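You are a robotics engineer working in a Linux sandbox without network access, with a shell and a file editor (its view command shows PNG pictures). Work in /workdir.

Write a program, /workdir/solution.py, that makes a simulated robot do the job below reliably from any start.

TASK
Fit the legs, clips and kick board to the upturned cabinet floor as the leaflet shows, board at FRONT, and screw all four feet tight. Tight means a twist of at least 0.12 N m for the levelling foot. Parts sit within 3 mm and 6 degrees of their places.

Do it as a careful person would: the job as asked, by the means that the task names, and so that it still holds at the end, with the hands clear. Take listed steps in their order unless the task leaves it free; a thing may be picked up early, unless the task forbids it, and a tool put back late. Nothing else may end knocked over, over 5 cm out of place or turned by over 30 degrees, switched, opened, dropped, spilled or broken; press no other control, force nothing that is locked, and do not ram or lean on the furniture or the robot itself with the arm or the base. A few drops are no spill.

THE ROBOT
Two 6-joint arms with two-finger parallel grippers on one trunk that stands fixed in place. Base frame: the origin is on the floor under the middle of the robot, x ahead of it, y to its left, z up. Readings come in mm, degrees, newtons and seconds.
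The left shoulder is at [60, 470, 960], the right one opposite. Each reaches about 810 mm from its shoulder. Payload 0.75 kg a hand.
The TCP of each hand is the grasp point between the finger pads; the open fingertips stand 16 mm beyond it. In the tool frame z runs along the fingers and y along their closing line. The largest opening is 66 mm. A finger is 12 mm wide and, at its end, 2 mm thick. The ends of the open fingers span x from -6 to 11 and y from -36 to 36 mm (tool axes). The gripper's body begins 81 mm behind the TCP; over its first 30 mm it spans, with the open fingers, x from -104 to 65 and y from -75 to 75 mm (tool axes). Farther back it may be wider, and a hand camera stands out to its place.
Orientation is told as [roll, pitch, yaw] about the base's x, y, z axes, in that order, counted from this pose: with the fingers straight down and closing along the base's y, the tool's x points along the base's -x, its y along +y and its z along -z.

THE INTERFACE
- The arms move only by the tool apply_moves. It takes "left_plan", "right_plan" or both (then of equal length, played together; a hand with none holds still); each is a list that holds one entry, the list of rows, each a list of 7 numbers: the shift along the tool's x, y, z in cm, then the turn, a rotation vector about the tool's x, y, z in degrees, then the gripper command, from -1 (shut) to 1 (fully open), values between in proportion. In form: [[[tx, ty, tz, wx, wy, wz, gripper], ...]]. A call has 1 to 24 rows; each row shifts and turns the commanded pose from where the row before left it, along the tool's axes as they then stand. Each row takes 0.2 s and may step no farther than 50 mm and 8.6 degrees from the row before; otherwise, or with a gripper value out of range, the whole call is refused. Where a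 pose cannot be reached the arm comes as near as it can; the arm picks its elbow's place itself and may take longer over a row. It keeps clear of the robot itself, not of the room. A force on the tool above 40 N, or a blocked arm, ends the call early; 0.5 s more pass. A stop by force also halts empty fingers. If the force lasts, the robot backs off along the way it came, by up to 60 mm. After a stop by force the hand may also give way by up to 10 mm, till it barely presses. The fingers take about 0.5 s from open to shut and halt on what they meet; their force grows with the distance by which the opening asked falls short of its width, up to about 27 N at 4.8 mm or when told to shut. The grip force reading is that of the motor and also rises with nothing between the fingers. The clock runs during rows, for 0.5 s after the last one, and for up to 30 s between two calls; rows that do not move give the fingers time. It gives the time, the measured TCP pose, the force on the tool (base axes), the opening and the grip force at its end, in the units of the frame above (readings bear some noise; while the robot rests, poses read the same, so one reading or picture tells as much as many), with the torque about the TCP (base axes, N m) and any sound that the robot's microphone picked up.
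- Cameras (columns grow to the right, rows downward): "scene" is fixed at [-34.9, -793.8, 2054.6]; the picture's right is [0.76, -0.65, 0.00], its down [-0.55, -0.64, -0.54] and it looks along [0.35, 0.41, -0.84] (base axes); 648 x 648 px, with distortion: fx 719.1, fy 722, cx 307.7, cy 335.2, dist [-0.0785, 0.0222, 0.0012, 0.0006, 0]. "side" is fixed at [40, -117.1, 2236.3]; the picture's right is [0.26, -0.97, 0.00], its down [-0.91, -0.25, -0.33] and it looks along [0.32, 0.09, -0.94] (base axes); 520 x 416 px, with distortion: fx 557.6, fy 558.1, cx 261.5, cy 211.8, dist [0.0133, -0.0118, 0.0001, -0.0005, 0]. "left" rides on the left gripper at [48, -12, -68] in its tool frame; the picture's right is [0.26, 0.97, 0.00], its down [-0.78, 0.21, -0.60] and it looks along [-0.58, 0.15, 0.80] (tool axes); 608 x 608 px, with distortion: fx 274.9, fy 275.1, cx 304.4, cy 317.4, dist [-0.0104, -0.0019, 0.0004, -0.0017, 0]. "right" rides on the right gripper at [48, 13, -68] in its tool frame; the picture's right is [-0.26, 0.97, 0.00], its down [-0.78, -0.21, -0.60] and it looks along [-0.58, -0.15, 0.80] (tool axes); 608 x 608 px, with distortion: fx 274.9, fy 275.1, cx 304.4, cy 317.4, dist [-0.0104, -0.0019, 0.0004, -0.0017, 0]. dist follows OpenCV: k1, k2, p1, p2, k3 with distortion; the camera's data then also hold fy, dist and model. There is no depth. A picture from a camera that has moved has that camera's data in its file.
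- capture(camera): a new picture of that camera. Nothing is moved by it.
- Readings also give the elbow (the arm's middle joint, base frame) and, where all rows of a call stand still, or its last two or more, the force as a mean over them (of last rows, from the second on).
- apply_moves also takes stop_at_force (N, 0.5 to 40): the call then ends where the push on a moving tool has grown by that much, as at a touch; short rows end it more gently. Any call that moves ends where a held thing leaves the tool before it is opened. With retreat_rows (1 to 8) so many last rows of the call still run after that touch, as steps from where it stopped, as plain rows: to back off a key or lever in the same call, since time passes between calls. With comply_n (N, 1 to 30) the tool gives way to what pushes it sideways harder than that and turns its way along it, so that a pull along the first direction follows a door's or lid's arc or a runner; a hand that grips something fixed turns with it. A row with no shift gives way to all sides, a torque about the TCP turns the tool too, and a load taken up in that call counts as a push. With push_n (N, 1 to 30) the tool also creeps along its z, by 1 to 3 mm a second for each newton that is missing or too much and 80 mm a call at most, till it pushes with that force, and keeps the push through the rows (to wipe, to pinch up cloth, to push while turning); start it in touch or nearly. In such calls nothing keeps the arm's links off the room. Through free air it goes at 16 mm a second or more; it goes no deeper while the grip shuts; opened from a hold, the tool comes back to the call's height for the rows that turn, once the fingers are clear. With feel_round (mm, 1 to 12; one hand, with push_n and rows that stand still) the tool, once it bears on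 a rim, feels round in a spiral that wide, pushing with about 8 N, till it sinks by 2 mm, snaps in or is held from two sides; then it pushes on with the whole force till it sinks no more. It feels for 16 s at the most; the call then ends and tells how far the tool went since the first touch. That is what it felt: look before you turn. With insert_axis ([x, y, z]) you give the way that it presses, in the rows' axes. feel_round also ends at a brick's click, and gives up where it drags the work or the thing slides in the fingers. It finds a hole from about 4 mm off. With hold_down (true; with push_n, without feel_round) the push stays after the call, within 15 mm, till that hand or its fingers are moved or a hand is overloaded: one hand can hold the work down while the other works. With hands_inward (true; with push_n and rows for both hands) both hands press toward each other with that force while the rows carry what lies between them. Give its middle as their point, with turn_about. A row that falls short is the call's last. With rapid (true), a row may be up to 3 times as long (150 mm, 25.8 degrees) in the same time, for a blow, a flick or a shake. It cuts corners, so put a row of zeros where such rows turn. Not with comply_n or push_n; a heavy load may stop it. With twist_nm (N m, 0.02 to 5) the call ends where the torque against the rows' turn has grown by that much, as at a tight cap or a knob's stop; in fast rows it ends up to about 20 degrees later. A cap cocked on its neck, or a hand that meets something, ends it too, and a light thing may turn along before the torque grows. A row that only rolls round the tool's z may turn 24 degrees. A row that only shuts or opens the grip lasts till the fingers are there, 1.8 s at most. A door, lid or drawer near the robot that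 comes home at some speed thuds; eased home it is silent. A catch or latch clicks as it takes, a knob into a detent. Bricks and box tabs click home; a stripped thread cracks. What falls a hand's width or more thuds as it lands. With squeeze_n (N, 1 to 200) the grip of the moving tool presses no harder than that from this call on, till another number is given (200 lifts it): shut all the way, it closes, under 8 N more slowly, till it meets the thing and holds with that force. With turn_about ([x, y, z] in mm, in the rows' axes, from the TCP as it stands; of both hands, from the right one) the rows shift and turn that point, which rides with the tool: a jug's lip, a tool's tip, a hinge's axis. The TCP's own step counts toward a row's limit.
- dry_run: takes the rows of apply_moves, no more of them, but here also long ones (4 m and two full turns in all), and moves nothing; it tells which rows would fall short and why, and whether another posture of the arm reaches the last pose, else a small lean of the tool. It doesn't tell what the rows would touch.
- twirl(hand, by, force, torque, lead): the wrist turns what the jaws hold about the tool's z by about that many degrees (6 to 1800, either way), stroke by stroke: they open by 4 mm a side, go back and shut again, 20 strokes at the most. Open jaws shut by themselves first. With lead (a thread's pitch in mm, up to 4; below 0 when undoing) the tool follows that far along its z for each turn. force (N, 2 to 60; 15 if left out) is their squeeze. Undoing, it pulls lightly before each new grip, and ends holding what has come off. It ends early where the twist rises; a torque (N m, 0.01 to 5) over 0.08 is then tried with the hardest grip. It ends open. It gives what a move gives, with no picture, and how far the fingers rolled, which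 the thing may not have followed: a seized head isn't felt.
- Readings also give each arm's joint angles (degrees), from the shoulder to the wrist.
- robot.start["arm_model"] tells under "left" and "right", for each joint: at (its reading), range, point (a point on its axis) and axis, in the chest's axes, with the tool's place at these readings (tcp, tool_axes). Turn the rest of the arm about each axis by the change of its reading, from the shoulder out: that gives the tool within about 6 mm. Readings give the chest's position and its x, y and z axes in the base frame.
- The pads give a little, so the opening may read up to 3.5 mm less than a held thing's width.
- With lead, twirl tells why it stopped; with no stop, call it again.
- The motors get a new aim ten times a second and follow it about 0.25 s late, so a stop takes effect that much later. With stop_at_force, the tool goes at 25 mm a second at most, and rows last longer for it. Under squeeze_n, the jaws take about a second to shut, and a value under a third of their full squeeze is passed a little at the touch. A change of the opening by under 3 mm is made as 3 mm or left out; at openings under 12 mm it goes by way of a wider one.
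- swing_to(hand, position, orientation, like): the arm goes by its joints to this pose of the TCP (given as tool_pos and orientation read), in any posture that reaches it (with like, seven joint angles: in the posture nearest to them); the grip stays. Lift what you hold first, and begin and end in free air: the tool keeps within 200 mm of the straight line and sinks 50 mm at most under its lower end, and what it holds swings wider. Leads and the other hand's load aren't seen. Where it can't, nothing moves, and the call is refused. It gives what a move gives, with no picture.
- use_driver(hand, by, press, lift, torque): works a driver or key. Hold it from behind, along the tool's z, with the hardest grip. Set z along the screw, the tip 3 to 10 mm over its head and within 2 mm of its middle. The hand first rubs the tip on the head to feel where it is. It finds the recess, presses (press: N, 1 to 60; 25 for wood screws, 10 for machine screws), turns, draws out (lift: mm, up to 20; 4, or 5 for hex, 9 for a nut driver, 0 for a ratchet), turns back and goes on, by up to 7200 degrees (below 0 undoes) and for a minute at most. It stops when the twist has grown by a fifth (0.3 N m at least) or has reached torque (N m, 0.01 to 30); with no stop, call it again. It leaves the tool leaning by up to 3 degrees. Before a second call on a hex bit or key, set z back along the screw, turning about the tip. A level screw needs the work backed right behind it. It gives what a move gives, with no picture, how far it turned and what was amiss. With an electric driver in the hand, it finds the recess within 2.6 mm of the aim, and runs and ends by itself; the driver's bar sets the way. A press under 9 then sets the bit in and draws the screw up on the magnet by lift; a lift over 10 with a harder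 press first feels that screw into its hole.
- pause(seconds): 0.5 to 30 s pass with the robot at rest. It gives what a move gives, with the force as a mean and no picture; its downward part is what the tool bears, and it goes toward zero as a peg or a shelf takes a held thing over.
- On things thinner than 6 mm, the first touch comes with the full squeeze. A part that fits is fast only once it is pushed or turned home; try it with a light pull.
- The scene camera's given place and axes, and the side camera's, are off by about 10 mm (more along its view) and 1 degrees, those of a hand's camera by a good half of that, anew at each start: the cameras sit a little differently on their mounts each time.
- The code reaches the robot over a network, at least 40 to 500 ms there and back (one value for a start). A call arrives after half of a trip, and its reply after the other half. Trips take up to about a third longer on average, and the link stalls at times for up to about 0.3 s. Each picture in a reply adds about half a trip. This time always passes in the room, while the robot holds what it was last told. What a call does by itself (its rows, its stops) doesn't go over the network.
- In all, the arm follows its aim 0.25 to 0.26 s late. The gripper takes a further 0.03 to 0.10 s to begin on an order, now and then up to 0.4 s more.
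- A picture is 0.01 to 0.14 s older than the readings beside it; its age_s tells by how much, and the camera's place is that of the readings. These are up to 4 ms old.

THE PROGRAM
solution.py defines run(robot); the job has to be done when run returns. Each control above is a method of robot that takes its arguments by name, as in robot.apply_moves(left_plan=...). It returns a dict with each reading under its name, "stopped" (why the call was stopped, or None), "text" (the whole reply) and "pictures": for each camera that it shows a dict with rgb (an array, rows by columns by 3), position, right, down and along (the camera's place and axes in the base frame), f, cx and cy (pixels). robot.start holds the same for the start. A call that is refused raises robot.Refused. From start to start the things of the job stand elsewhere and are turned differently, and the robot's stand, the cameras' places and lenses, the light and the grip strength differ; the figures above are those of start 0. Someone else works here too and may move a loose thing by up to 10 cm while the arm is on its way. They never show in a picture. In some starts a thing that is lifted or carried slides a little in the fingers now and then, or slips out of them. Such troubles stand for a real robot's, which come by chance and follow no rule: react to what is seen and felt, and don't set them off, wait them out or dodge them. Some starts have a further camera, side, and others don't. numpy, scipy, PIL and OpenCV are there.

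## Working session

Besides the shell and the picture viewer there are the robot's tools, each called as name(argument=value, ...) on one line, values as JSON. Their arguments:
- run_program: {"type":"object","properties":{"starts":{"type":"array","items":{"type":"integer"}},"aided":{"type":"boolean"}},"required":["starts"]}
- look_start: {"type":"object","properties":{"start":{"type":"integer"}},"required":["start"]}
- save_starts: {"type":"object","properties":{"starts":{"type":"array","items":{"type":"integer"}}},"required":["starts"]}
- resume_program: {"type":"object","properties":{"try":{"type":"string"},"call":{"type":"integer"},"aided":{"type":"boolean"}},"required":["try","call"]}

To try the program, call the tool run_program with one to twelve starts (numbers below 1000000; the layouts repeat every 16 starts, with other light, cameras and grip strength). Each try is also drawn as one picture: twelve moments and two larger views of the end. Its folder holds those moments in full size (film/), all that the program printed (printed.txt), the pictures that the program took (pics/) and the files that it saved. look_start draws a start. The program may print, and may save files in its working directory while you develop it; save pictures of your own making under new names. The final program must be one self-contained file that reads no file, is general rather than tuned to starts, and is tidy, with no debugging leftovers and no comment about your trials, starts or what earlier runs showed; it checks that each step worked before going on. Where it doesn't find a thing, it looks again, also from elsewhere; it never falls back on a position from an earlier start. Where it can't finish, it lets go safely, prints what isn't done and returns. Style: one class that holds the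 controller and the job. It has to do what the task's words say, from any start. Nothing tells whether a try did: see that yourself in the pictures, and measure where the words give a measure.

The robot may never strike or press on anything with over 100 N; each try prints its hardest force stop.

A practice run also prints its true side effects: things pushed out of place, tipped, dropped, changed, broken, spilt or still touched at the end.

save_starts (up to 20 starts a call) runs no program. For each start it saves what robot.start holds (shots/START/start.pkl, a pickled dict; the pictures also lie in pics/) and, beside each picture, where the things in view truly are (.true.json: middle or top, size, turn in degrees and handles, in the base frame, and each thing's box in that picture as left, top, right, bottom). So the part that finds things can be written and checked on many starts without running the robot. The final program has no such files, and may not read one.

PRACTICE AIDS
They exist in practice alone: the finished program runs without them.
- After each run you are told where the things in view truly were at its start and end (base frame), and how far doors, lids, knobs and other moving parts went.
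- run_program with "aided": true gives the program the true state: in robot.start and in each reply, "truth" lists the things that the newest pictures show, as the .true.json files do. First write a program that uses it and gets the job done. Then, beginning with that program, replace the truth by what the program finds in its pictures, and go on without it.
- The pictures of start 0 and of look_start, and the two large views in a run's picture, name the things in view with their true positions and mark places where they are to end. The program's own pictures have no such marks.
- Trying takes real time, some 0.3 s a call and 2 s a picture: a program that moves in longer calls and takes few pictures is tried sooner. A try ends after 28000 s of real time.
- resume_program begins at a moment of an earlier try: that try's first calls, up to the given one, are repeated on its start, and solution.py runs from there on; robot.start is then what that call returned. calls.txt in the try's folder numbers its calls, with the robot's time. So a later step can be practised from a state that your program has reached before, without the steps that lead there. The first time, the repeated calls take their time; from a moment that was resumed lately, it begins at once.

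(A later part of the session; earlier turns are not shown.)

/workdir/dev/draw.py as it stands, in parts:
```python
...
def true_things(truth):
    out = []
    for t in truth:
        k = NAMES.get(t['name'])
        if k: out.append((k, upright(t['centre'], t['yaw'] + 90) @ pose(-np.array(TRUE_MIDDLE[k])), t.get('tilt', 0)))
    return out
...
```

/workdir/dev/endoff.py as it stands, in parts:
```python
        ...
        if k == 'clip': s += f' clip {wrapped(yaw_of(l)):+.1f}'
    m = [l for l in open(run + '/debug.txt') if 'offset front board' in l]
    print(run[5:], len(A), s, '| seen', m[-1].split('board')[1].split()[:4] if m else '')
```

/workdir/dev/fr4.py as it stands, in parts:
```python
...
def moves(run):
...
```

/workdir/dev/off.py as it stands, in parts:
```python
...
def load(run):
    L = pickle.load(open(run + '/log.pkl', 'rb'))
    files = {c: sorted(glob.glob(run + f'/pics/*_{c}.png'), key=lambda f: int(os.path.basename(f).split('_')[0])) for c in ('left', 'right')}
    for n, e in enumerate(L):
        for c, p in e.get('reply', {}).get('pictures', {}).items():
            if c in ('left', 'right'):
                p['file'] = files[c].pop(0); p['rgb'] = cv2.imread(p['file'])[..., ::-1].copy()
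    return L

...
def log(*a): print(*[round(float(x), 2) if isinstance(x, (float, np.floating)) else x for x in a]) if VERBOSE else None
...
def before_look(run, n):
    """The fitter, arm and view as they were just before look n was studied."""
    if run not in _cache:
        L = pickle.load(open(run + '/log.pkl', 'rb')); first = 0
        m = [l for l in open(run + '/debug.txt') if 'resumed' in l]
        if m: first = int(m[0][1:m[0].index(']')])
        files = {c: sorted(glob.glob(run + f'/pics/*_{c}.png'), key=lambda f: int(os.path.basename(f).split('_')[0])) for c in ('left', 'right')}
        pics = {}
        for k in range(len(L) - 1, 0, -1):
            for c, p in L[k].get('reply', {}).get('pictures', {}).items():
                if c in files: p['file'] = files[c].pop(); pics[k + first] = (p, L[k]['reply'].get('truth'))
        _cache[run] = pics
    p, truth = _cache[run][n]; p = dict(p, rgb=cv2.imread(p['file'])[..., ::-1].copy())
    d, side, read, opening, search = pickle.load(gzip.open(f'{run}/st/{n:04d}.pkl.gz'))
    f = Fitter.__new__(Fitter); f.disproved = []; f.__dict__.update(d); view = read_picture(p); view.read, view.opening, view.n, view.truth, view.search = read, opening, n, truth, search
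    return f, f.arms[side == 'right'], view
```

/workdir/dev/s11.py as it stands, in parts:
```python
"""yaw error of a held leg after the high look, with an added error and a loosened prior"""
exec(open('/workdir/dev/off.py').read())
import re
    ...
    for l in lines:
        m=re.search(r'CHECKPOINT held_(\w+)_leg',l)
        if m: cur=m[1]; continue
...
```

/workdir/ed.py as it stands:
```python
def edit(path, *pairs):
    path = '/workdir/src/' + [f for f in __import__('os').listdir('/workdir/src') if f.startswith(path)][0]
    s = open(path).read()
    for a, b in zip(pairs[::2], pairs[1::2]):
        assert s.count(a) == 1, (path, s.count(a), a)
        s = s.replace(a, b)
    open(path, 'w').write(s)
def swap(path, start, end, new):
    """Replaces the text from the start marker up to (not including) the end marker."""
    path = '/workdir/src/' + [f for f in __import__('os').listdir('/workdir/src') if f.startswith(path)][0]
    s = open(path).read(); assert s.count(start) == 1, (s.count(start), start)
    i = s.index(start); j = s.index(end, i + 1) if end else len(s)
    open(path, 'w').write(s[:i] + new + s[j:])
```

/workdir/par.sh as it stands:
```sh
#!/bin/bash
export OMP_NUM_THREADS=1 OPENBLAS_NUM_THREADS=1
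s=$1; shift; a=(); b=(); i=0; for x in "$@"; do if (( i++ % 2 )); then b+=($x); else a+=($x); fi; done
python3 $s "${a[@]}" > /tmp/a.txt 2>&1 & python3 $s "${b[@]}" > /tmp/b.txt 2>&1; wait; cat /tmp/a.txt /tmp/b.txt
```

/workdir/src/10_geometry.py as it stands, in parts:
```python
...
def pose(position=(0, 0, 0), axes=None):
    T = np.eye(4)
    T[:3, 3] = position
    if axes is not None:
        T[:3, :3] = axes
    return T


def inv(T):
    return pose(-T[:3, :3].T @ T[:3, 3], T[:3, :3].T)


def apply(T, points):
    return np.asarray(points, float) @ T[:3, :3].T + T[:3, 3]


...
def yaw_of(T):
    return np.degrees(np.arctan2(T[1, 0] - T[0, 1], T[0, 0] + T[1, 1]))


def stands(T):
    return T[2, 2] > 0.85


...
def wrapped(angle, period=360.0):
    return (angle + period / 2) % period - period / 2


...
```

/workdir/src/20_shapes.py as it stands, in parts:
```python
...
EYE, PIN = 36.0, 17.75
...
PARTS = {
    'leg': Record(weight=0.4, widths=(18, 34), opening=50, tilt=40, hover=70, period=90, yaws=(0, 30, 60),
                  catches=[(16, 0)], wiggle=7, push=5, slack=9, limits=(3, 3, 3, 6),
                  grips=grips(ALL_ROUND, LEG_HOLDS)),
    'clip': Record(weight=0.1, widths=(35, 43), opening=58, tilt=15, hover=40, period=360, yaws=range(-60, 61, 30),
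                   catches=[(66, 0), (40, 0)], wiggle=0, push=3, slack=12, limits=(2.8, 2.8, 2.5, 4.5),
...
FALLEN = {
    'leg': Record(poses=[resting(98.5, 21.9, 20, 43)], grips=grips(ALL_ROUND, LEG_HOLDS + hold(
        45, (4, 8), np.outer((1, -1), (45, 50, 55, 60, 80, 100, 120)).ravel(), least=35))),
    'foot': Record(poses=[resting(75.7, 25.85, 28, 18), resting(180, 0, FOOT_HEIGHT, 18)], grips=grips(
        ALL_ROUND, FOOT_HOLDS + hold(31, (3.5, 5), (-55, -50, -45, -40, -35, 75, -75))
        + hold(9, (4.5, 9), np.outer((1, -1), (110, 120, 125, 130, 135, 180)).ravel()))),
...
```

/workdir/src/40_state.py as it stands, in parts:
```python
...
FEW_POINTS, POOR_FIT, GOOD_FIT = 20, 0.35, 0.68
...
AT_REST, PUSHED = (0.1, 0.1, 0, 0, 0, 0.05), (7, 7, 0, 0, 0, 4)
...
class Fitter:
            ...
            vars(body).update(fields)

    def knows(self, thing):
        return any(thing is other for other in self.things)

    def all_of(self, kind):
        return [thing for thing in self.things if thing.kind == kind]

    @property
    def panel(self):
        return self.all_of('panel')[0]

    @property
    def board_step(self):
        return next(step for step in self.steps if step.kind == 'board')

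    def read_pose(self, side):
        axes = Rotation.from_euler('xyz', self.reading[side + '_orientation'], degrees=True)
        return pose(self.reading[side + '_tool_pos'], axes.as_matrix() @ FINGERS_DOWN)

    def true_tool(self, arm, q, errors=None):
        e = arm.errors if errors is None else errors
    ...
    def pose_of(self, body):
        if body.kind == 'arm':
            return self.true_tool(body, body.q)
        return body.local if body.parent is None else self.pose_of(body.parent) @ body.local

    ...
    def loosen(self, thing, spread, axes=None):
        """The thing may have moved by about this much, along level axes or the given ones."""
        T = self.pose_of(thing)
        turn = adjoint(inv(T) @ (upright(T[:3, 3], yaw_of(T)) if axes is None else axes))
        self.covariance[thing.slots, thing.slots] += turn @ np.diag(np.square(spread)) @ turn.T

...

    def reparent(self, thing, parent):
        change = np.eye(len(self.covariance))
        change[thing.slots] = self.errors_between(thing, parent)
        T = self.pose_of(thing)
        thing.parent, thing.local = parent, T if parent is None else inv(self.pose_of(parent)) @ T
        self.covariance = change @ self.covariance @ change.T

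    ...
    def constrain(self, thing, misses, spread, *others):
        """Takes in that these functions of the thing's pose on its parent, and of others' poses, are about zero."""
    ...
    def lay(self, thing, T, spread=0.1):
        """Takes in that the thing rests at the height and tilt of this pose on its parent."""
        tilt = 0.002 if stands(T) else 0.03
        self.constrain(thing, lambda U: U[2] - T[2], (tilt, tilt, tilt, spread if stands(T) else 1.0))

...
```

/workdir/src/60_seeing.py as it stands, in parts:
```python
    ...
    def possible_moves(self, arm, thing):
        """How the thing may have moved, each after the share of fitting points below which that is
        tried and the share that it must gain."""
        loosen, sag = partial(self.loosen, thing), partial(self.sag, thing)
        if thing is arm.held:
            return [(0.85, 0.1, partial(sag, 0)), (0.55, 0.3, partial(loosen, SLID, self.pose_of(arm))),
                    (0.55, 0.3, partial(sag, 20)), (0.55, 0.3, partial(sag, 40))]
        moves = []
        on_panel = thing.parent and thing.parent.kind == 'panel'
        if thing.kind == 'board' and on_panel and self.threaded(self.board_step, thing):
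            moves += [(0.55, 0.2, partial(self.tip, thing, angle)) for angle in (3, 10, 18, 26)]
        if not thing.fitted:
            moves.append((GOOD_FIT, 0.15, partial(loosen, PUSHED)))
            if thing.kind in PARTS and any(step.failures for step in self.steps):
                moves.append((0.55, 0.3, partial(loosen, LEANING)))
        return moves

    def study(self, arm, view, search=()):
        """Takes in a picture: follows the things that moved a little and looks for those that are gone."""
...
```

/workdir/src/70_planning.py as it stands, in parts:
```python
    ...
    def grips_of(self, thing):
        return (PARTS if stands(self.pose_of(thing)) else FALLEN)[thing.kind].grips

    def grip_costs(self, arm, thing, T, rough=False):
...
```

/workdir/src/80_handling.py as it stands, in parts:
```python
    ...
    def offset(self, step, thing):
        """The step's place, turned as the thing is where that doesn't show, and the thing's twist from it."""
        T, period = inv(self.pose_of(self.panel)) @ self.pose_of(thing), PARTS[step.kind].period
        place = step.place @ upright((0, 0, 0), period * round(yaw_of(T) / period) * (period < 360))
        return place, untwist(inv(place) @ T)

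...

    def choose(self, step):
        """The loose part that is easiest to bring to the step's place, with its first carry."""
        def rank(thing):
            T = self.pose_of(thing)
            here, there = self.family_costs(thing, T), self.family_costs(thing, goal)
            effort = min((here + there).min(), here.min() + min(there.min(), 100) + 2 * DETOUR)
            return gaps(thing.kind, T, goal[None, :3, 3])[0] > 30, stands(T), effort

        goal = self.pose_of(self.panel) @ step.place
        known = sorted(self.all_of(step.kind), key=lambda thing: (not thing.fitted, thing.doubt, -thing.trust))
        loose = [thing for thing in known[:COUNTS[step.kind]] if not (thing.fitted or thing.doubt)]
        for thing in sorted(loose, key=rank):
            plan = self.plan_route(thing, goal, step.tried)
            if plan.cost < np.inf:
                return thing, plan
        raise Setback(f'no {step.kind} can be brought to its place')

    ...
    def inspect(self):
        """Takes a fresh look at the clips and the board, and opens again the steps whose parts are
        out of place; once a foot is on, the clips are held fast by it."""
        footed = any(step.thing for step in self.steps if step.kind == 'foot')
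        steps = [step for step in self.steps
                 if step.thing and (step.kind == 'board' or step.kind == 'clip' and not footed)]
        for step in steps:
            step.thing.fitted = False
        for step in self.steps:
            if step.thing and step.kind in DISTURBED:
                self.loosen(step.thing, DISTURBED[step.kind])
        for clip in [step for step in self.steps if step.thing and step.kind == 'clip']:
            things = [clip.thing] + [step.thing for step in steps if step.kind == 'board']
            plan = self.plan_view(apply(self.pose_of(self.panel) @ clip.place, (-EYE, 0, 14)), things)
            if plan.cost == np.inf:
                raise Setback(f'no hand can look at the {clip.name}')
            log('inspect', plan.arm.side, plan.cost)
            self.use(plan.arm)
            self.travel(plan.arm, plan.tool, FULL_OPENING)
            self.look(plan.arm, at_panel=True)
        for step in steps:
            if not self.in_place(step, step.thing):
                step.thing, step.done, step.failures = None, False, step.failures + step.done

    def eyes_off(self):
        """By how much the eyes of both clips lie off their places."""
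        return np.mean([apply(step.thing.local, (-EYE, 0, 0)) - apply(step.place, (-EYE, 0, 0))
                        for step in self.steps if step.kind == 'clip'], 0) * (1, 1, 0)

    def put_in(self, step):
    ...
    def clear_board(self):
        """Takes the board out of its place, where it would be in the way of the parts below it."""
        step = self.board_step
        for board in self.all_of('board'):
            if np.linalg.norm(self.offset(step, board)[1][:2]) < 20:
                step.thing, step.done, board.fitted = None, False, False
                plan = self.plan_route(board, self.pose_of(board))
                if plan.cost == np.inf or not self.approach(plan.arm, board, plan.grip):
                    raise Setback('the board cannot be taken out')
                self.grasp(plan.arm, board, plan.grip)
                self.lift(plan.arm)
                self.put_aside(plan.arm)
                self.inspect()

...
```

```bash
cd /workdir && cat > /tmp/e.py <<'EOF'
from ed import *
edit('40', '''    def reparent(self, thing, parent):
''', '''    def pin(self, board):
        """Takes the board to stand on the panel with its pins in the eyes of the clips."""
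        self.loosen(board, (4, 4, 2, 2, 2, 1))
        self.lay(board, self.board_step.place, 0.2)
        for step in self.clip_steps:
            point = (PIN, step.place[1, 3], 0)
            self.constrain(board, lambda T, clip: (apply(T, point) - apply(clip, (-EYE, 0, 0)))[:2], (0.6, 0.6),
                           step.thing)

    def reparent(self, thing, parent):
''', '''    def read_pose(self, side):
''', '''    @property
    def clip_steps(self):
        return [step for step in self.steps if step.kind == 'clip']

    def read_pose(self, side):
''')
swap('60', "        moves = []\n", "            if thing.kind in PARTS and any(", '''        moves, board = [], thing.kind == 'board'
        if board and thing.parent and thing.parent.kind == 'panel' and self.near_seat(thing):
            if not thing.fitted and all(step.thing for step in self.clip_steps):
                moves.append((np.inf, -0.1, partial(self.pin, thing)))
            moves += [(0.55, 0.2, partial(self.tip, thing, angle)) for angle in (3, 10, 18, 26)]
        if not thing.fitted:
            moves.append((0.8 if board else GOOD_FIT, 0.15, partial(loosen, PUSHED)))
''')
edit('80', '''    def choose(self, step):
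''', '''    def near_seat(self, board):
        return np.linalg.norm(self.offset(self.board_step, board)[1][:2]) < 20

    def choose(self, step):
''', '''            if np.linalg.norm(self.offset(step, board)[1][:2]) < 20:
''', '''            if self.near_seat(board):
''', '''        for clip in [step for step in self.steps if step.thing and step.kind == 'clip']:
''', '''        for clip in [step for step in self.clip_steps if step.thing]:
''', '''                        for step in self.steps if step.kind == 'clip'], 0) * (1, 1, 0)
''', '''                        for step in self.clip_steps], 0) * (1, 1, 0)
''')
edit('70', "        return (PARTS if stands(self.pose_of(thing)) else FALLEN)[thing.kind].grips\n",
 "        return (FALLEN if thing.kind in FALLEN and not stands(self.pose_of(thing)) else PARTS)[thing.kind].grips\n")
EOF
PYTHONPATH=/workdir python3 /tmp/e.py; grep -n "FALLEN" src/*.py
cat > dev/s12.py <<'EOF'
"""board inspections replayed with the present source: estimate against the truth (old estimate in brackets)"""
exec(open('/workdir/dev/off.py').read())
import re
SHIFT=float(os.environ.get('SHIFT',0))
for run in sys.argv[1:]:
    try: lines=open(run+'/debug.txt').read().split('\n')
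    except FileNotFoundError: continue
    if any('resumed' in l for l in lines): continue
    L=pickle.load(open(run+'/log.pkl','rb')); ns=[]; on=False
    for l in lines:
        if ' inspect ' in l: on=True
        elif on and '  look' in l: ns.append(int(l.split()[2])); on=False
        elif 'SETBACK' in l or 'CHECKPOINT' in l: ns=[]
        elif 'offset front board' in l and len(ns)>=2:
            old=l[l.rindex('['):]; ns=ns[-2:]; f=None; sh=[]
            try:
                for n in ns:
                    g,arm,view=before_look(run,n)
                    if f is None:
                        f=g
                        if SHIFT:
                            for t in [s.thing for s in f.steps if s.kind in ('clip','board')]:
                                if t.kind=='board': t.local=pose((0,SHIFT,0))@t.local
                            f.pin=lambda b,f=f: (b.__setattr__('local',pose((0,-SHIFT,0))@b.local),Fitter.pin(f,b),b.__setattr__('local',pose((0,SHIFT,0))@b.local))
                    arm=f.arms[arm.side=='right']; f.study(arm,view,view.search); b=f.board_step.thing; sh.append(f'{b.share:.2f}/{b.points}')
            except Exception as e: print(run,ns,'ERR',repr(e)); ns=[]; continue
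            tt=true_things(view.truth or []); P=[T for k,T,_ in tt if k=='panel']; B=[(T,tl) for k,T,tl in tt if k=='board']
            e=f.offset(f.board_step,b)[1]
            t=(inv(f.board_step.place)@inv(P[0])@B[0][0])[:3,3] if P and B else np.full(3,np.nan)
            if P: t[1]-=111*np.radians(wrapped(yaw_of(P[0])-yaw_of(f.pose_of(f.panel))))
            print(run[-13:],ns[0],'true %5.1f %5.1f %4.1f'%tuple(t),'new',' '.join('%5.1f'%v for v in e),' '.join(sh),'old',old,flush=True); ns=[]
EOF
time ./par.sh dev/s12.py runs/033_start* > /tmp/s12.txt; cat /tmp/s12.txt
```

```text
src/20_shapes.py:261:FALLEN = {
src/60_seeing.py:193:        for stance in FALLEN[kind].poses if kind in FALLEN and self.may_have_fallen(kind, self.lost_at) else ():
src/70_planning.py:27:        return (FALLEN if thing.kind in FALLEN and not stands(self.pose_of(thing)) else PARTS)[thing.kind].grips
src/70_planning.py:66:                        for stance in FALLEN[thing.kind].poses]
033_start1001 278 true  -1.2  -0.6  0.0 new  -0.3  -0.9   0.1   0.0   0.1   0.0 0.90/173 0.84/134 old [-0.75 -0.94  0.73  0.12  0.38  0.04] 0.92 139
033_start1001 716 true  -0.4  -2.0  0.0 new   0.0  -1.7   0.0   0.0   0.1  -0.2 0.98/148 0.92/139 old [ 0.16 -1.49  0.08  0.12  0.19 -0.17] 0.91 139
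033_start1006 362 true  -0.4  -1.0  0.0 new  -0.2  -1.5   0.1   0.0   0.0   0.3 0.79/234 0.86/188 old [-4.45  5.79  0.33 -1.03  2.63  0.29] 0.7 173
033_start1006 389 true  -1.4   0.1  0.0 new  -0.3  -1.5   0.0  -0.0   0.0   0.0 0.74/200 0.92/192 old [-2.    4.02  0.55 -1.32  0.85 -0.  ] 0.78 176
033_start1006 428 true   0.7 -13.2  0.0 new   1.7 -12.9  -1.7   1.0  -0.4   0.6 0.89/175 0.66/249 old [  1.65 -12.89  -1.68   1.01  -0.38   0.58] 0.66 249
033_start1006 471 true  -0.6  -3.0  0.0 new  -0.0  -3.5   0.0  -0.0   0.0  -0.0 0.76/177 0.85/124 old [-0.91 -1.1   1.17  0.24  0.58  0.04] 0.79 117
033_start1006 1009 true   0.7  -2.4  0.0 new   1.0  -3.7  -0.0  -0.0   0.0  -0.2 0.86/234 0.73/102 old [ 0.76 -3.15 -0.3  -0.04  0.22 -0.27] 0.95 97
033_start1006 1032 true  -1.2  -0.2  0.0 new  -0.5  -1.3  -0.0   0.0   0.1  -0.0 0.79/232 0.83/120 old [-4.84  7.26 -0.52 -0.84  2.68  0.06] 0.52 103
033_start1011 314 true  -2.1  -1.6  0.0 new  -1.0  -1.7   0.1   0.0  -0.0  -0.0 0.98/160 0.92/168 old [-1.48 -1.08  0.25  0.17  0.18 -0.07] 0.71 167
033_start1011 862 true  -2.1  -1.9  0.0 new  -0.3  -2.2   0.0   0.0  -0.0   0.0 0.95/158 0.93/160 old [-0.29 -1.66  0.09  0.07 -0.06  0.02] 0.91 160
033_start1011 889 true   0.0   2.0  0.0 new   0.7   1.4  -0.0  -0.0   0.0   0.0 0.93/166 0.94/146 old [0.91 1.9  0.25 0.03 0.01 0.06] 0.97 146
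033_start1011 915 true  -0.0   0.1  0.0 new   0.9  -0.7  -0.0  -0.0   0.0  -0.2 0.96/156 0.87/159 old [ 1.16 -0.25  0.27  0.07  0.08 -0.12] 0.92 158
033_start1014 280 true  -2.2   1.2  0.0 new  -1.0   0.8   0.0  -0.0   0.0   0.0 0.90/164 0.83/155 old [-1.44  0.95  0.57  0.11  0.32  0.06] 0.83 151
033_start1014 711 true  -1.2   1.2  0.0 new  -0.7   0.3  -0.1  -0.0   0.1   0.2 0.95/155 0.93/244 old [-0.96  0.69  0.    0.11  0.2   0.22] 0.84 243
033_start1016 275 true  -1.3  -0.8  0.0 new   0.1  -0.6   0.1  -0.0   0.0   0.3 0.92/164 0.93/238 old [-0.52 -0.22  0.48  0.11  0.44  0.42] 0.97 238
033_start1016 718 true   0.8  -2.6  0.0 new   0.6  -1.4   0.0  -0.0   0.1   0.1 0.90/166 0.95/206 old [ 0.66 -1.03  0.17  0.03  0.32  0.16] 0.96 209
033_start1002 237 true  -0.3  -3.4  0.0 new   0.5  -2.4   0.1   0.0   0.0  -0.1 0.96/159 0.83/126 old [ 0.25 -2.58  0.57  0.1   0.37 -0.14] 0.92 131
033_start1002 259 true  -2.1   0.8  0.0 new  -0.7   1.2   0.0   0.0   0.0   0.0 0.95/177 0.85/193 old [-1.05  0.87  0.22 -0.06  0.12  0.14] 0.83 192
033_start1002 739 true  -1.0   0.8  0.0 new  -0.1   0.6  -0.0   0.0   0.0   0.2 0.95/157 0.94/156 old [-0.12  1.14  0.46  0.08  0.16  0.13] 0.94 154
033_start1005 383 true   0.8  -6.4  0.0 new  -0.1  -6.3   0.2   0.0   0.1 -179.6 0.74/141 0.85/174 old [-2.64 -3.63 -5.32  1.98  2.31  0.68] 0.71 119
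033_start1005 406 true  -0.4  -2.6  0.0 new  -0.6  -3.1   0.4  -0.5   0.1 179.4 1.00/100 0.86/181 old [ -0.59  -3.06   0.34  -0.47   0.07 179.4 ] 0.86 181
033_start1005 444 true  -1.1   0.1  0.0 new   0.1  -0.7   0.1   0.0   0.0  -0.0 0.97/151 0.96/126 old [ 0.03 -0.52  0.5   0.03 -0.09 -0.11] 0.96 125
033_start1005 853 true  -0.1   1.1  0.0 new   0.7  -0.9   0.0   0.0   0.1   0.3 0.94/151 0.98/126 old [ 0.71 -0.24  0.16  0.09  0.06  0.28] 0.94 126
033_start1009 236 true  -1.0  -1.7  0.0 new  -0.1  -0.7   0.1  -0.0   0.1  -0.0 0.92/113 0.92/222 old [ 0.01 -0.38  0.55  0.38  0.01  0.11] 0.79 204
033_start1009 932 true  -1.0  -2.2  0.0 new  -0.2  -1.3   0.0  -0.0   0.1   0.1 0.94/115 0.91/202 old [ 0.06 -0.76  0.27  0.2  -0.11  0.2 ] 0.9 203
033_start1013 233 true  -2.4   0.2  0.0 new  -0.9  -0.6   0.0  -0.0  -0.0  -0.0 0.96/155 0.86/211 old [-1.75 -0.33  0.28  0.12  0.47  0.03] 0.89 214
033_start1013 688 true  -1.3   0.4  0.0 new  -0.3  -0.8  -0.0   0.0   0.0   0.0 0.95/158 0.89/129 old [-0.37 -0.27  0.22  0.12  0.11  0.06] 0.87 130
033_start1015 296 true  -0.1  -2.5  0.0 new  -0.2  -0.4   0.1  -0.0   0.0  -0.0 0.96/193 0.73/133 old [ 0.01 -1.25  0.61 -0.02  0.12 -0.07] 0.83 133
033_start1015 766 true   1.1  -2.1  0.0 new   1.0  -1.3  -0.0  -0.0   0.0  -0.8 0.96/165 0.91/130 old [ 1.16 -1.11 -0.24  0.04  0.01 -0.56] 0.77 131
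033_start1025 284 true  -2.0  -1.8  0.0 new  -0.7  -0.9   0.0  -0.0   0.1  -0.2 0.96/98 0.92/228 old [-1.29 -1.36 -0.39  0.19  0.39 -0.13] 0.95 226
033_start1025 818 true   1.0  -1.2  0.0 new   1.1  -1.6   0.1   0.0   0.1   0.3 0.84/155 0.91/251 old [ 1.27 -1.13  0.41  0.16  0.28  0.43] 0.96 248
real	2m19.207s
user	4m18.950s
sys	0m1.613s
```

```bash
cd /workdir; ls; wc -l src/*; cat final.sh; cat build.sh
```

```text
__pycache__
an1.py
an2.py
ba2.pkl
build.sh
calib.pkl
cams007.pkl
dev
ed.py
final.sh
fits.py
geo.pkl
mont.py
mv.py
offs.sh
par.sh
pics
resume.txt
runs
seg.sh
shots
solution.py
solution_026.py
solution_028.py
src
src_bak1
src_bak_015
src_bak_018
src_bak_020
src_bak_023
src_bak_024
src_bak_025
src_bak_026
src_bak_028
src_bak_033
start0
sum.sh
summ.py
tr.py
v
why.sh
   168 src/10_geometry.py
   289 src/20_shapes.py
   224 src/30_pictures.py
    95 src/32_seeds.py
    23 src/35_routes.py
   237 src/40_state.py
   183 src/50_motion.py
   293 src/60_seeing.py
   175 src/70_planning.py
   448 src/80_handling.py
  2135 total
#!/bin/bash
# final.sh -> the final program, without the development calls
cd /workdir; cat src/*.py | grep -vE '^\s*(log|checkpoint)\(' > solution.py; python3 -m py_compile solution.py && wc -l solution.py
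awk 'length>120 {print FNR": "length}' solution.py; grep -nE '(^|[^.a-z_])(log|checkpoint|open|pickle|truth)\b' solution.py
#!/bin/bash
# build.sh            -> the final program;   build.sh dev/a.py dev/b.py -> with development files appended
cd /workdir; cat src/*.py "$@" > solution.py; python3 -m py_compile solution.py && wc -l solution.py
```

```bash
cd /workdir; cat src/80_handling*
```

```text
    # ------------------------------------------------------------ finding the parts

    def park(self, arm):
        if not arm.parked:
            self.travel(arm, hand_pose((260, 450 * arm.outward, 1040), 0, 0))
            arm.parked = True

    def use(self, arm):
        for other in self.arms:
            if other is not arm:
                self.park(other)

    def view_from(self, arm, position, heading, tilt):
        self.use(arm)
        self.travel(arm, hand_pose(np.multiply(position, (1, arm.outward, 1)), heading * arm.outward, tilt),
                    None if arm.held else FULL_OPENING)
        return self.capture(arm)

    def lacking(self):
        return [kind for kind, count in COUNTS.items()
                if sum(thing.fitted or not thing.doubt for thing in self.all_of(kind)) < count]

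    def survey(self):
        """Finds where each hand's camera truly sits, and what is on the table."""
        for arm in self.arms:
            self.take_over(arm)
        studied = []
        for arm in self.arms:
            self.set_fingers(arm, FULL_OPENING)
            first = self.capture(arm)
            views = [self.view_from(arm, *place) for place in SURVEY]
            arm.mount = calibrate_mount(views + [first], arm.told_mount)
            log('mount', arm.side, untwist(inv(arm.told_mount) @ arm.mount))
            for view in views:
                self.study(arm, view, self.lacking() or ['clip'])
                studied.append((arm, arm.q, view))
            self.moved_to(arm, self.read_pose(arm.side))
        self.bare[:] = 0
        for arm, q, view in studied:
            self.map_table(view, self.true_tool(arm, q) @ arm.mount)
        self.search(COUNTS)
        self.surveyed = True
        checkpoint(self, 'surveyed')

    def search(self, needed):
        """Looks for lacking parts around where one was last missed, and everywhere for a needed one."""
        def remoteness(arm, place):
            in_view = np.multiply(place[0][:2], (1, arm.outward)) + (30, 0)
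            return np.linalg.norm(in_view - self.lost_at) + 60 * arm.parked

        places = sorted(((arm, place) for arm in self.arms for place in SEARCH), key=lambda pair: remoteness(*pair))
        fresh, self.sought_at = self.lost_at is not self.sought_at, self.lost_at
        for k, (arm, place) in enumerate(places):
            if not set(self.lacking()) & set(COUNTS if fresh and k < 4 else needed):
                return
            log('search', self.lacking())
            self.study(arm, self.view_from(arm, *place), self.lacking())

    # ------------------------------------------------------------ handling the parts

    def approach(self, arm, thing, grip):
        """Looks at the thing from above its grip; False if it isn't as the plan took it to be."""
        part, planned = PARTS[thing.kind], self.pose_of(thing)
        self.use(arm)
        self.travel(arm, raised(planned @ grip, part.hover, slant(planned)), part.opening)
        self.look(arm, ('leg', 'foot', 'clip'))
        if not (self.knows(thing) and self.seen(thing) and max(thing.share, thing.trust) > 0.56):
            self.forget(thing)
            self.disproved.append(planned)
            raise Setback(f'a {thing.kind} is not where it was')
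        change, tool = untwist(inv(planned) @ self.pose_of(thing)), self.pose_of(thing) @ grip
        room = self.room(arm, tool[None], part.opening, self.obstacles(thing)).min()
        log('   approach', change, room)
        return np.linalg.norm(change[:3]) < 12 and np.linalg.norm(change[3:]) < 8 and room > 1.5

    def grasp(self, arm, thing, grip):
        """Takes hold of the thing from above its grip."""
        part, seen = PARTS[thing.kind], self.pose_of(thing)
        self.settle(arm, raised(seen @ grip, part.hover, slant(seen)), 2.5, 8, 2)
        self.sink(arm, raised(seen @ grip, 5, slant(seen)), slant(seen))
        self.look(arm)
        if self.missed(thing) or not self.knows(thing):
            raise Setback(f'a {thing.kind} is not between the fingers')
        if thing.kind == 'leg':
            grip = upright((0, 0, 0), yaw_of(inv(self.pose_of(thing)) @ seen)) @ grip
        self.settle(arm, self.pose_of(thing) @ grip, 1.0, 1.5)
        self.set_fingers(arm, 0, squeeze_n=200)
        log('   width', self.width(arm), self.reading[arm.side + '_grasp_force'])
        if not part.widths[0] < self.width(arm) < part.widths[1]:
            self.forget(thing)
            raise Setback(f'the fingers did not close on a {thing.kind}')
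        self.reparent(thing, arm)
        self.loosen(thing, (0.4, 2, 0.4, 1, 1, 1), self.pose_of(arm))
        ends = [(0, y, grip[2, 3]) for y in ((-40, 40) if thing.kind == 'board' else [0])]
        self.constrain(thing, lambda T: apply(T, ends)[:, 1], [0.4] * len(ends))
        arm.held, thing.fitted = thing, False

    def lift(self, arm):
        self.rise(arm, 12)
        self.look(arm)

    def tool_at(self, arm, place, height):
        """The tool's pose at which the thing in the hand is this high over a place on the panel."""
        return raised(self.pose_of(self.panel) @ place, height) @ inv(arm.held.local)

    def carry(self, arm, place, height):
        """Brings the thing in the hand over a place, with a first look from above all that stands there."""
        self.check_reach(arm, self.tool_at(arm, place, 0))
        clear = max(height, 120 - place[2, 3])
        self.travel(arm, self.tool_at(arm, place, clear))
        self.look(arm, at_panel=True)
        if clear > height:
            self.shift(arm, self.tool_at(arm, place, height))
            self.look(arm, at_panel=True)

    def release(self, arm, height=30):
        thing = arm.held
        self.relax(arm)
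        self.reparent(thing, self.panel)
        arm.held = None
        self.set_fingers(arm, PARTS[thing.kind].opening)
        self.loosen(thing, (0.7, 0.7, 1, 2, 2, 1.5))
        self.loosen(self.panel, (0.5, 0.5, 0, 0, 0, 0.2))
        self.rise(arm, height)

    def land(self, arm, place, push, slack):
        """Pushes the thing in the hand home and lets go; it may stop short if it sank in the fingers."""
        for force in (push, 2 * push + 3):
            left = self.press(arm, self.tool_at(arm, place, 0), force)
            if left < 2.5:
                break
        if left > slack:
            raise Setback(f'a {arm.held.kind} does not come down')
        self.loosen(arm.held, (0, 0, max(left, 0), 0, 0, 0))
        self.release(arm)

    def set_down(self, arm, spot):
        """Stands the thing in the hand at a spot that is given on the panel."""
        thing = arm.held
        self.carry(arm, spot, 20)
        self.settle(arm, self.tool_at(arm, spot, 8), 2, 4)
        self.land(arm, spot, 1, 16)
        self.lay(thing, spot)
        if apply(spot, HULLS[thing.kind])[:, 2].min() < PANEL_TOP / 2:
            self.reparent(thing, None)
        self.look(arm)

    def put_aside(self, arm):
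        """Stands the thing in the hand at a good spot nearby; if the grip doesn't allow that, lays it down."""
        def remoteness(spot):
            return np.linalg.norm(spot[:3, 3] - here) / 60 + 15 * (not stands(spot))

        here = self.pose_of(arm.held)[:3, 3]
        if self.panel.doubt:
            self.rise(arm, max(0, TABLE_Z + 150 - here[2]))
            self.search(['panel'])
            self.use(arm)
        panel, best = self.pose_of(self.panel), Record(cost=np.inf)
        seats = [(step.kind, panel @ step.place) for step in self.steps]
        for spot in sorted(self.spots(arm.held), key=remoteness):
            if remoteness(spot) < best.cost and self.is_free(arm.held, spot, seats):
                place, cost = self.best_like(arm, inv(panel) @ spot)
                if cost + remoteness(spot) < best.cost:
                    best = Record(cost=cost + remoteness(spot), place=place)
        if best.cost == np.inf:
            raise Setback(f'there is no room for a {arm.held.kind}')
        self.set_down(arm, best.place)

    def offset(self, step, thing):
        """The step's place, turned as the thing is where that doesn't show, and the thing's twist from it."""
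        T, period = inv(self.pose_of(self.panel)) @ self.pose_of(thing), PARTS[step.kind].period
        place = step.place @ upright((0, 0, 0), period * round(yaw_of(T) / period) * (period < 360))
        return place, untwist(inv(place) @ T)

    def threaded(self, step, thing):
        """Whether the thing is past all that it may catch on, if not quite in the step's place."""
        point, error = PIVOT * (step.kind == 'board'), twist(self.offset(step, thing)[1])
        return np.abs(apply(error, point) - point).max() < 7 and stands(self.pose_of(thing))

    def near_seat(self, board):
        return np.linalg.norm(self.offset(self.board_step, board)[1][:2]) < 20

    def choose(self, step):
        """The loose part that is easiest to bring to the step's place, with its first carry."""
        def rank(thing):
            T = self.pose_of(thing)
            here, there = self.family_costs(thing, T), self.family_costs(thing, goal)
            effort = min((here + there).min(), here.min() + min(there.min(), 100) + 2 * DETOUR)
            return gaps(thing.kind, T, goal[None, :3, 3])[0] > 30, stands(T), effort

        goal = self.pose_of(self.panel) @ step.place
        known = sorted(self.all_of(step.kind), key=lambda thing: (not thing.fitted, thing.doubt, -thing.trust))
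        loose = [thing for thing in known[:COUNTS[step.kind]] if not (thing.fitted or thing.doubt)]
        for thing in sorted(loose, key=rank):
            plan = self.plan_route(thing, goal, step.tried)
            if plan.cost < np.inf:
                return thing, plan
        raise Setback(f'no {step.kind} can be brought to its place')

    def fetch(self, step):
        """Gets a part into a hand that can put it in; gives that arm and the pose to bring it to."""
        for _ in range(8):
            thing, plan = self.choose(step)
            log('plan', step.name, self.pose_of(thing)[:3, 3], plan.arm.side, plan.cost, 'tilt', np.degrees(np.arccos(-plan.grip[2, 2])), 'z', plan.grip[2, 3], None if plan.spot is None else untwist(inv(self.pose_of(self.panel)) @ plan.spot))
            place = step.place if plan.spot is None else inv(self.pose_of(self.panel)) @ plan.spot
            if self.approach(plan.arm, thing, plan.grip):
                self.grasp(plan.arm, thing, plan.grip)
                if plan.spot is None and self.threaded(step, thing):
                    return plan.arm, self.offset(step, thing)[0]
                self.lift(plan.arm)
                place, cost = self.best_like(plan.arm, place)
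                log('   like', cost)
                if cost == np.inf:
                    self.put_aside(plan.arm)
                elif plan.spot is None:
                    step.tried.append(plan.hold)
                    return plan.arm, place
                else:
                    self.set_down(plan.arm, place)
        raise Setback(f'no {step.kind} came to hand')

    def lower(self, arm, place, top, ahead):
        """Lowers the thing in the hand past a height at which it may catch, that far toward FRONT
        from its place; gives the place, turned as it went in."""
        part, angle = PARTS[arm.held.kind], 0.5 if arm.held.kind == 'board' else 1
        for x, y, turn in (retry for retry in RETRIES if part.wiggle or not retry[2]):
            aim = pose((1.7 * x - ahead, 1.7 * y, 0)) @ place @ upright((0, 0, 0), part.wiggle * turn)
            self.shift(arm, self.tool_at(arm, aim, top + 7), 10)
            self.look(arm, at_panel=True)
            self.settle(arm, self.tool_at(arm, aim, top + 5), 0.6 + ahead / 4, 2.5, angle)
            if any(self.press(arm, self.tool_at(arm, aim, top - 8), push) < 4 for push in (1, 6)):
                return place @ upright((0, 0, 0), part.wiggle * turn)
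            self.relax(arm)
            self.loosen(self.panel, (0.5, 0.5, 0, 0, 0, 0.2))
            self.loosen(arm.held, (0.3, 0.1, 0.3, 0.3, 1, 0.3), self.pose_of(arm))
            self.loosen(arm.held, (0, 0, 1.5, 0, 0, 0))
        raise Setback(f'a {arm.held.kind} does not go in')

    def in_place(self, step, thing):
        """Whether the thing was last seen in the step's place; if so, it counts as fitted there."""
        if not self.knows(thing) or thing.doubt:
            return False
        if thing.parent is not self.panel:
            self.reparent(thing, self.panel)
        (place, error), (*sideways, upward, angle) = self.offset(step, thing), PARTS[step.kind].limits
        log('   offset', step.name, error, thing.share, thing.points)
        turned = np.linalg.norm(error[3:5] if step.kind in ('leg', 'foot') else error[3:])
        aside = np.linalg.norm(error[:2] / np.add(sideways, 0.1 * step.failures))
        pinned = step.kind == 'clip' and self.board_step.thing is not None
        thing.fitted = aside < 1 and error[2] < upward and turned < angle + 6 * pinned
        if thing.fitted:
            self.constrain(thing, lambda T: untwist(inv(place) @ T), SEATED[step.kind])
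        return thing.fitted

    def inspect(self):
        """Takes a fresh look at the clips and the board, and opens again the steps whose parts are
        out of place; once a foot is on, the clips are held fast by it."""
        footed = any(step.thing for step in self.steps if step.kind == 'foot')
        steps = [step for step in self.steps
                 if step.thing and (step.kind == 'board' or step.kind == 'clip' and not footed)]
        for step in steps:
            step.thing.fitted = False
        for step in self.steps:
            if step.thing and step.kind in DISTURBED:
                self.loosen(step.thing, DISTURBED[step.kind])
        for clip in [step for step in self.clip_steps if step.thing]:
            things = [clip.thing] + [step.thing for step in steps if step.kind == 'board']
            plan = self.plan_view(apply(self.pose_of(self.panel) @ clip.place, (-EYE, 0, 14)), things)
            if plan.cost == np.inf:
                raise Setback(f'no hand can look at the {clip.name}')
            log('inspect', plan.arm.side, plan.cost)
            self.use(plan.arm)
            self.travel(plan.arm, plan.tool, FULL_OPENING)
            self.look(plan.arm, at_panel=True)
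        for step in steps:
            if not self.in_place(step, step.thing):
                step.thing, step.done, step.failures = None, False, step.failures + step.done

    def eyes_off(self):
        """By how much the eyes of both clips lie off their places."""
        return np.mean([apply(step.thing.local, (-EYE, 0, 0)) - apply(step.place, (-EYE, 0, 0))
                        for step in self.clip_steps], 0) * (1, 1, 0)

    def put_in(self, step):
        arm, place = self.fetch(step)
        thing, part = arm.held, PARTS[step.kind]
        checkpoint(self, 'held ' + step.name)
        if not self.threaded(step, thing):
            aim = pose(self.eyes_off()) @ place if step.kind == 'board' else place
            self.carry(arm, aim, part.catches[0][0] + 20)
            for catch in part.catches:
                aim = self.lower(arm, aim, *catch)
            place = place if step.kind == 'board' else aim
        elif step.kind == 'board':
            self.guide(arm, self.tool_at(arm, place, 2))
        if self.miss(arm, self.tool_at(arm, place, 0))[1] > 14:
            self.sink(arm, self.tool_at(arm, place, 8))
        self.land(arm, place, part.push, part.slack)
        if step.kind == 'board':
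            step.thing = thing
            self.inspect()
        else:
            self.loosen(thing, (0, 0, 4 if step.kind == 'foot' else 1, 0, 0, 0))
            self.look(arm, at_panel=True)
            step.thing = thing if self.in_place(step, thing) else None
        if step.thing is None:
            raise Setback(f'the {step.name} does not sit right')

    def screw(self, step):
        """Turns a foot down in strokes until it is seen to be down and has stopped the hand twice."""
        foot, plan = step.thing, self.plan_strokes(step.thing)
        if plan.cost == np.inf:
            raise Setback(f'no hand can turn the {step.name}')
        arm, axis = plan.arm, step.place[:2, 3]
        log('strokes', arm.side, plan.cost, plan.first, plan.span, 'tilt', np.degrees(np.arccos(-plan.grip[2, 2])))

        def tool(turned, lead=0.0):
            middle = apply(self.pose_of(self.panel), (*axis, foot.local[2, 3] - lead * turned / 360))
            return upright(middle, plan.first - turned) @ plan.grip

        def stroke(start, end, pace, lead=0.0):
            return [self.joints_for(arm, tool(angle, lead))
                    for angle in np.linspace(start, end, int(abs(end - start) / pace) + 2)[1:]]

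        self.use(arm)
        self.travel(arm, raised(tool(0), 30), FULL_OPENING)
        self.look(arm)
        self.settle(arm, raised(tool(0), 30), 2.5, 8, 2)
        self.sink(arm, raised(tool(0), 3))
        self.look(arm)
        turned, idle, stops = 0, 0, 0
        while turned < 2200 and foot.doubt < 2:
            last = stops or foot.local[2, 3] < FOOT_END + 0.8 + PITCH * plan.span / 360
            self.settle(arm, tool(0), 1.5, 1.8, 3)
            self.set_fingers(arm, 0, 5, squeeze_n=TIGHTENING if last else RUNNING)
            log('   width', self.width(arm), self.reading[arm.side + '_grasp_force'])
            if abs(self.width(arm) - 50) > 5:
                break
            path = stroke(0, min(plan.span, 44) if stops else plan.span, 4 if last else 7, PITCH)
            stopped = 'torque grew' in self.bear_on(arm, path, 1.5 if last else 2.5, twist_nm=TIGHT)
            angle = -wrapped(yaw_of(self.pose_of(arm) @ inv(tool(0))))
            log('   stroke', angle, np.array(self.miss(arm, tool(angle))), self.width(arm), self.reading[arm.side + '_force'], self.reading[arm.side + '_ft_torque'])
            foot.local = raised(foot.local, -np.clip(foot.local[2, 3] - FOOT_END, 0, PITCH * angle / 360))
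            self.follow(arm, stroke(angle, 0, 8)[:-1] + self.dip(arm, tool(0), tool(0)), FULL_OPENING)
            self.trim(arm, tool(0))
            self.loosen(foot, (0.1, 0.1, 0.6, 0.7, 0.7, 0), self.pose_of(self.panel) @ pose((*axis, SOCKET_TOP)))
            self.constrain(foot, lambda T: (*(T[:2, 3] - axis), *T[2, :2]), (2, 2, 0.04, 0.04))
            self.loosen(self.panel, (0.4, 0.4, 0, 0, 0, 0.3))
            self.look(arm)
            if self.board_step.thing.local[2, 2] < 0.99:
                self.rise(arm, 30)
                self.inspect()
                raise Setback('the board has tipped')
            down = foot.local[2, 3] < FOOT_END + 1.2
            turned, idle, stops = turned + max(angle, 50), (idle + angle) * down, (stops + stopped) * down
            log('   foot', turned, foot.local[:3, 3], lean_of(foot.local), foot.share, stops, idle)
            if down and (stops > 1 or idle > 540) and np.linalg.norm(foot.local[:2, 3] - axis) < 4:
                self.rise(arm, 30)
                return
        raise Setback(f'the {step.name} does not come tight')

    # ------------------------------------------------------------ the job

    def free(self, arm):
        """Empties a hand after a setback and lifts it clear; a part that is nearly in its place stays there."""
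        if arm.held and any(self.threaded(step, arm.held) for step in self.steps if step.kind == arm.held.kind):
            self.release(arm)
        elif arm.held:
            self.put_aside(arm)
        elif not arm.parked:
            self.set_fingers(arm, max(arm.opening, min(self.width(arm) + 20, FULL_OPENING)))
            self.rise(arm, max(0, TABLE_Z + 150 - self.pose_of(arm)[2, 3]))

    def let_down(self, arm):
        """Lowers what is still in the hand until it bears on something, and lets go."""
        if arm.held:
            lowest = apply(self.pose_of(arm.held), HULLS[arm.held.kind])[:, 2].min()
            with suppress(Setback):
                self.sink(arm, raised(self.pose_of(arm), TABLE_Z - lowest))
            self.release(arm)

    def clear_board(self):
        """Takes the board out of its place, where it would be in the way of the parts below it."""
        step = self.board_step
        for board in self.all_of('board'):
            if self.near_seat(board):
                step.thing, step.done, board.fitted = None, False, False
                plan = self.plan_route(board, self.pose_of(board))
                if plan.cost == np.inf or not self.approach(plan.arm, board, plan.grip):
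                    raise Setback('the board cannot be taken out')
                self.grasp(plan.arm, board, plan.grip)
                self.lift(plan.arm)
                self.put_aside(plan.arm)
                self.inspect()

    def do(self, step):
        if not self.surveyed:
            self.survey()
        for arm in self.arms if step.failures else ():
            self.free(arm)
        self.search(('panel', step.kind) if step.failures else ['panel'])
        if not self.all_of('panel'):
            raise Setback('the panel is not found')
        if step.kind == 'clip':
            self.clear_board()
        if step.thing is None or not step.thing.fitted:
            self.put_in(step)
            checkpoint(self, step.name)
        if step.kind == 'foot':
            self.screw(step)
            checkpoint(self, 'tight ' + step.name)
            if all(other.done or other is step for other in self.steps):
                self.inspect()
        step.done = True

    def assemble(self):
        """Takes the steps in the leaflet's order, and each one again after a setback."""
        while not all(step.done for step in self.steps):
            step = next(step for step in self.steps if not step.done)
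            if step.failures > PATIENCE:
                raise Setback(f'too many setbacks with the {step.name}')
            try:
                self.do(step)
            except Setback as setback:
                step.failures += 1
                log('SETBACK', setback)
                print(f'Setback with the {step.name}: {setback}.')

    def work(self):
        """Does the job; however that ends, the hands are left empty and clear."""
        try:
            self.assemble()
        except Exception as reason:
            print(f'Gave up: {reason}.')
            for arm in self.arms:
                for action in (self.free, self.let_down):
                    with suppress(Exception):
                        action(arm)
        for arm in self.arms:
            with suppress(Setback, self.robot.Refused):
                self.park(arm)
        undone = [step.name for step in self.steps if not step.done]
        print(f'Not done: {", ".join(undone)}.' if undone else 'All parts are in place and all feet are tight.')


def run(robot):
    Fitter(robot).work()
```

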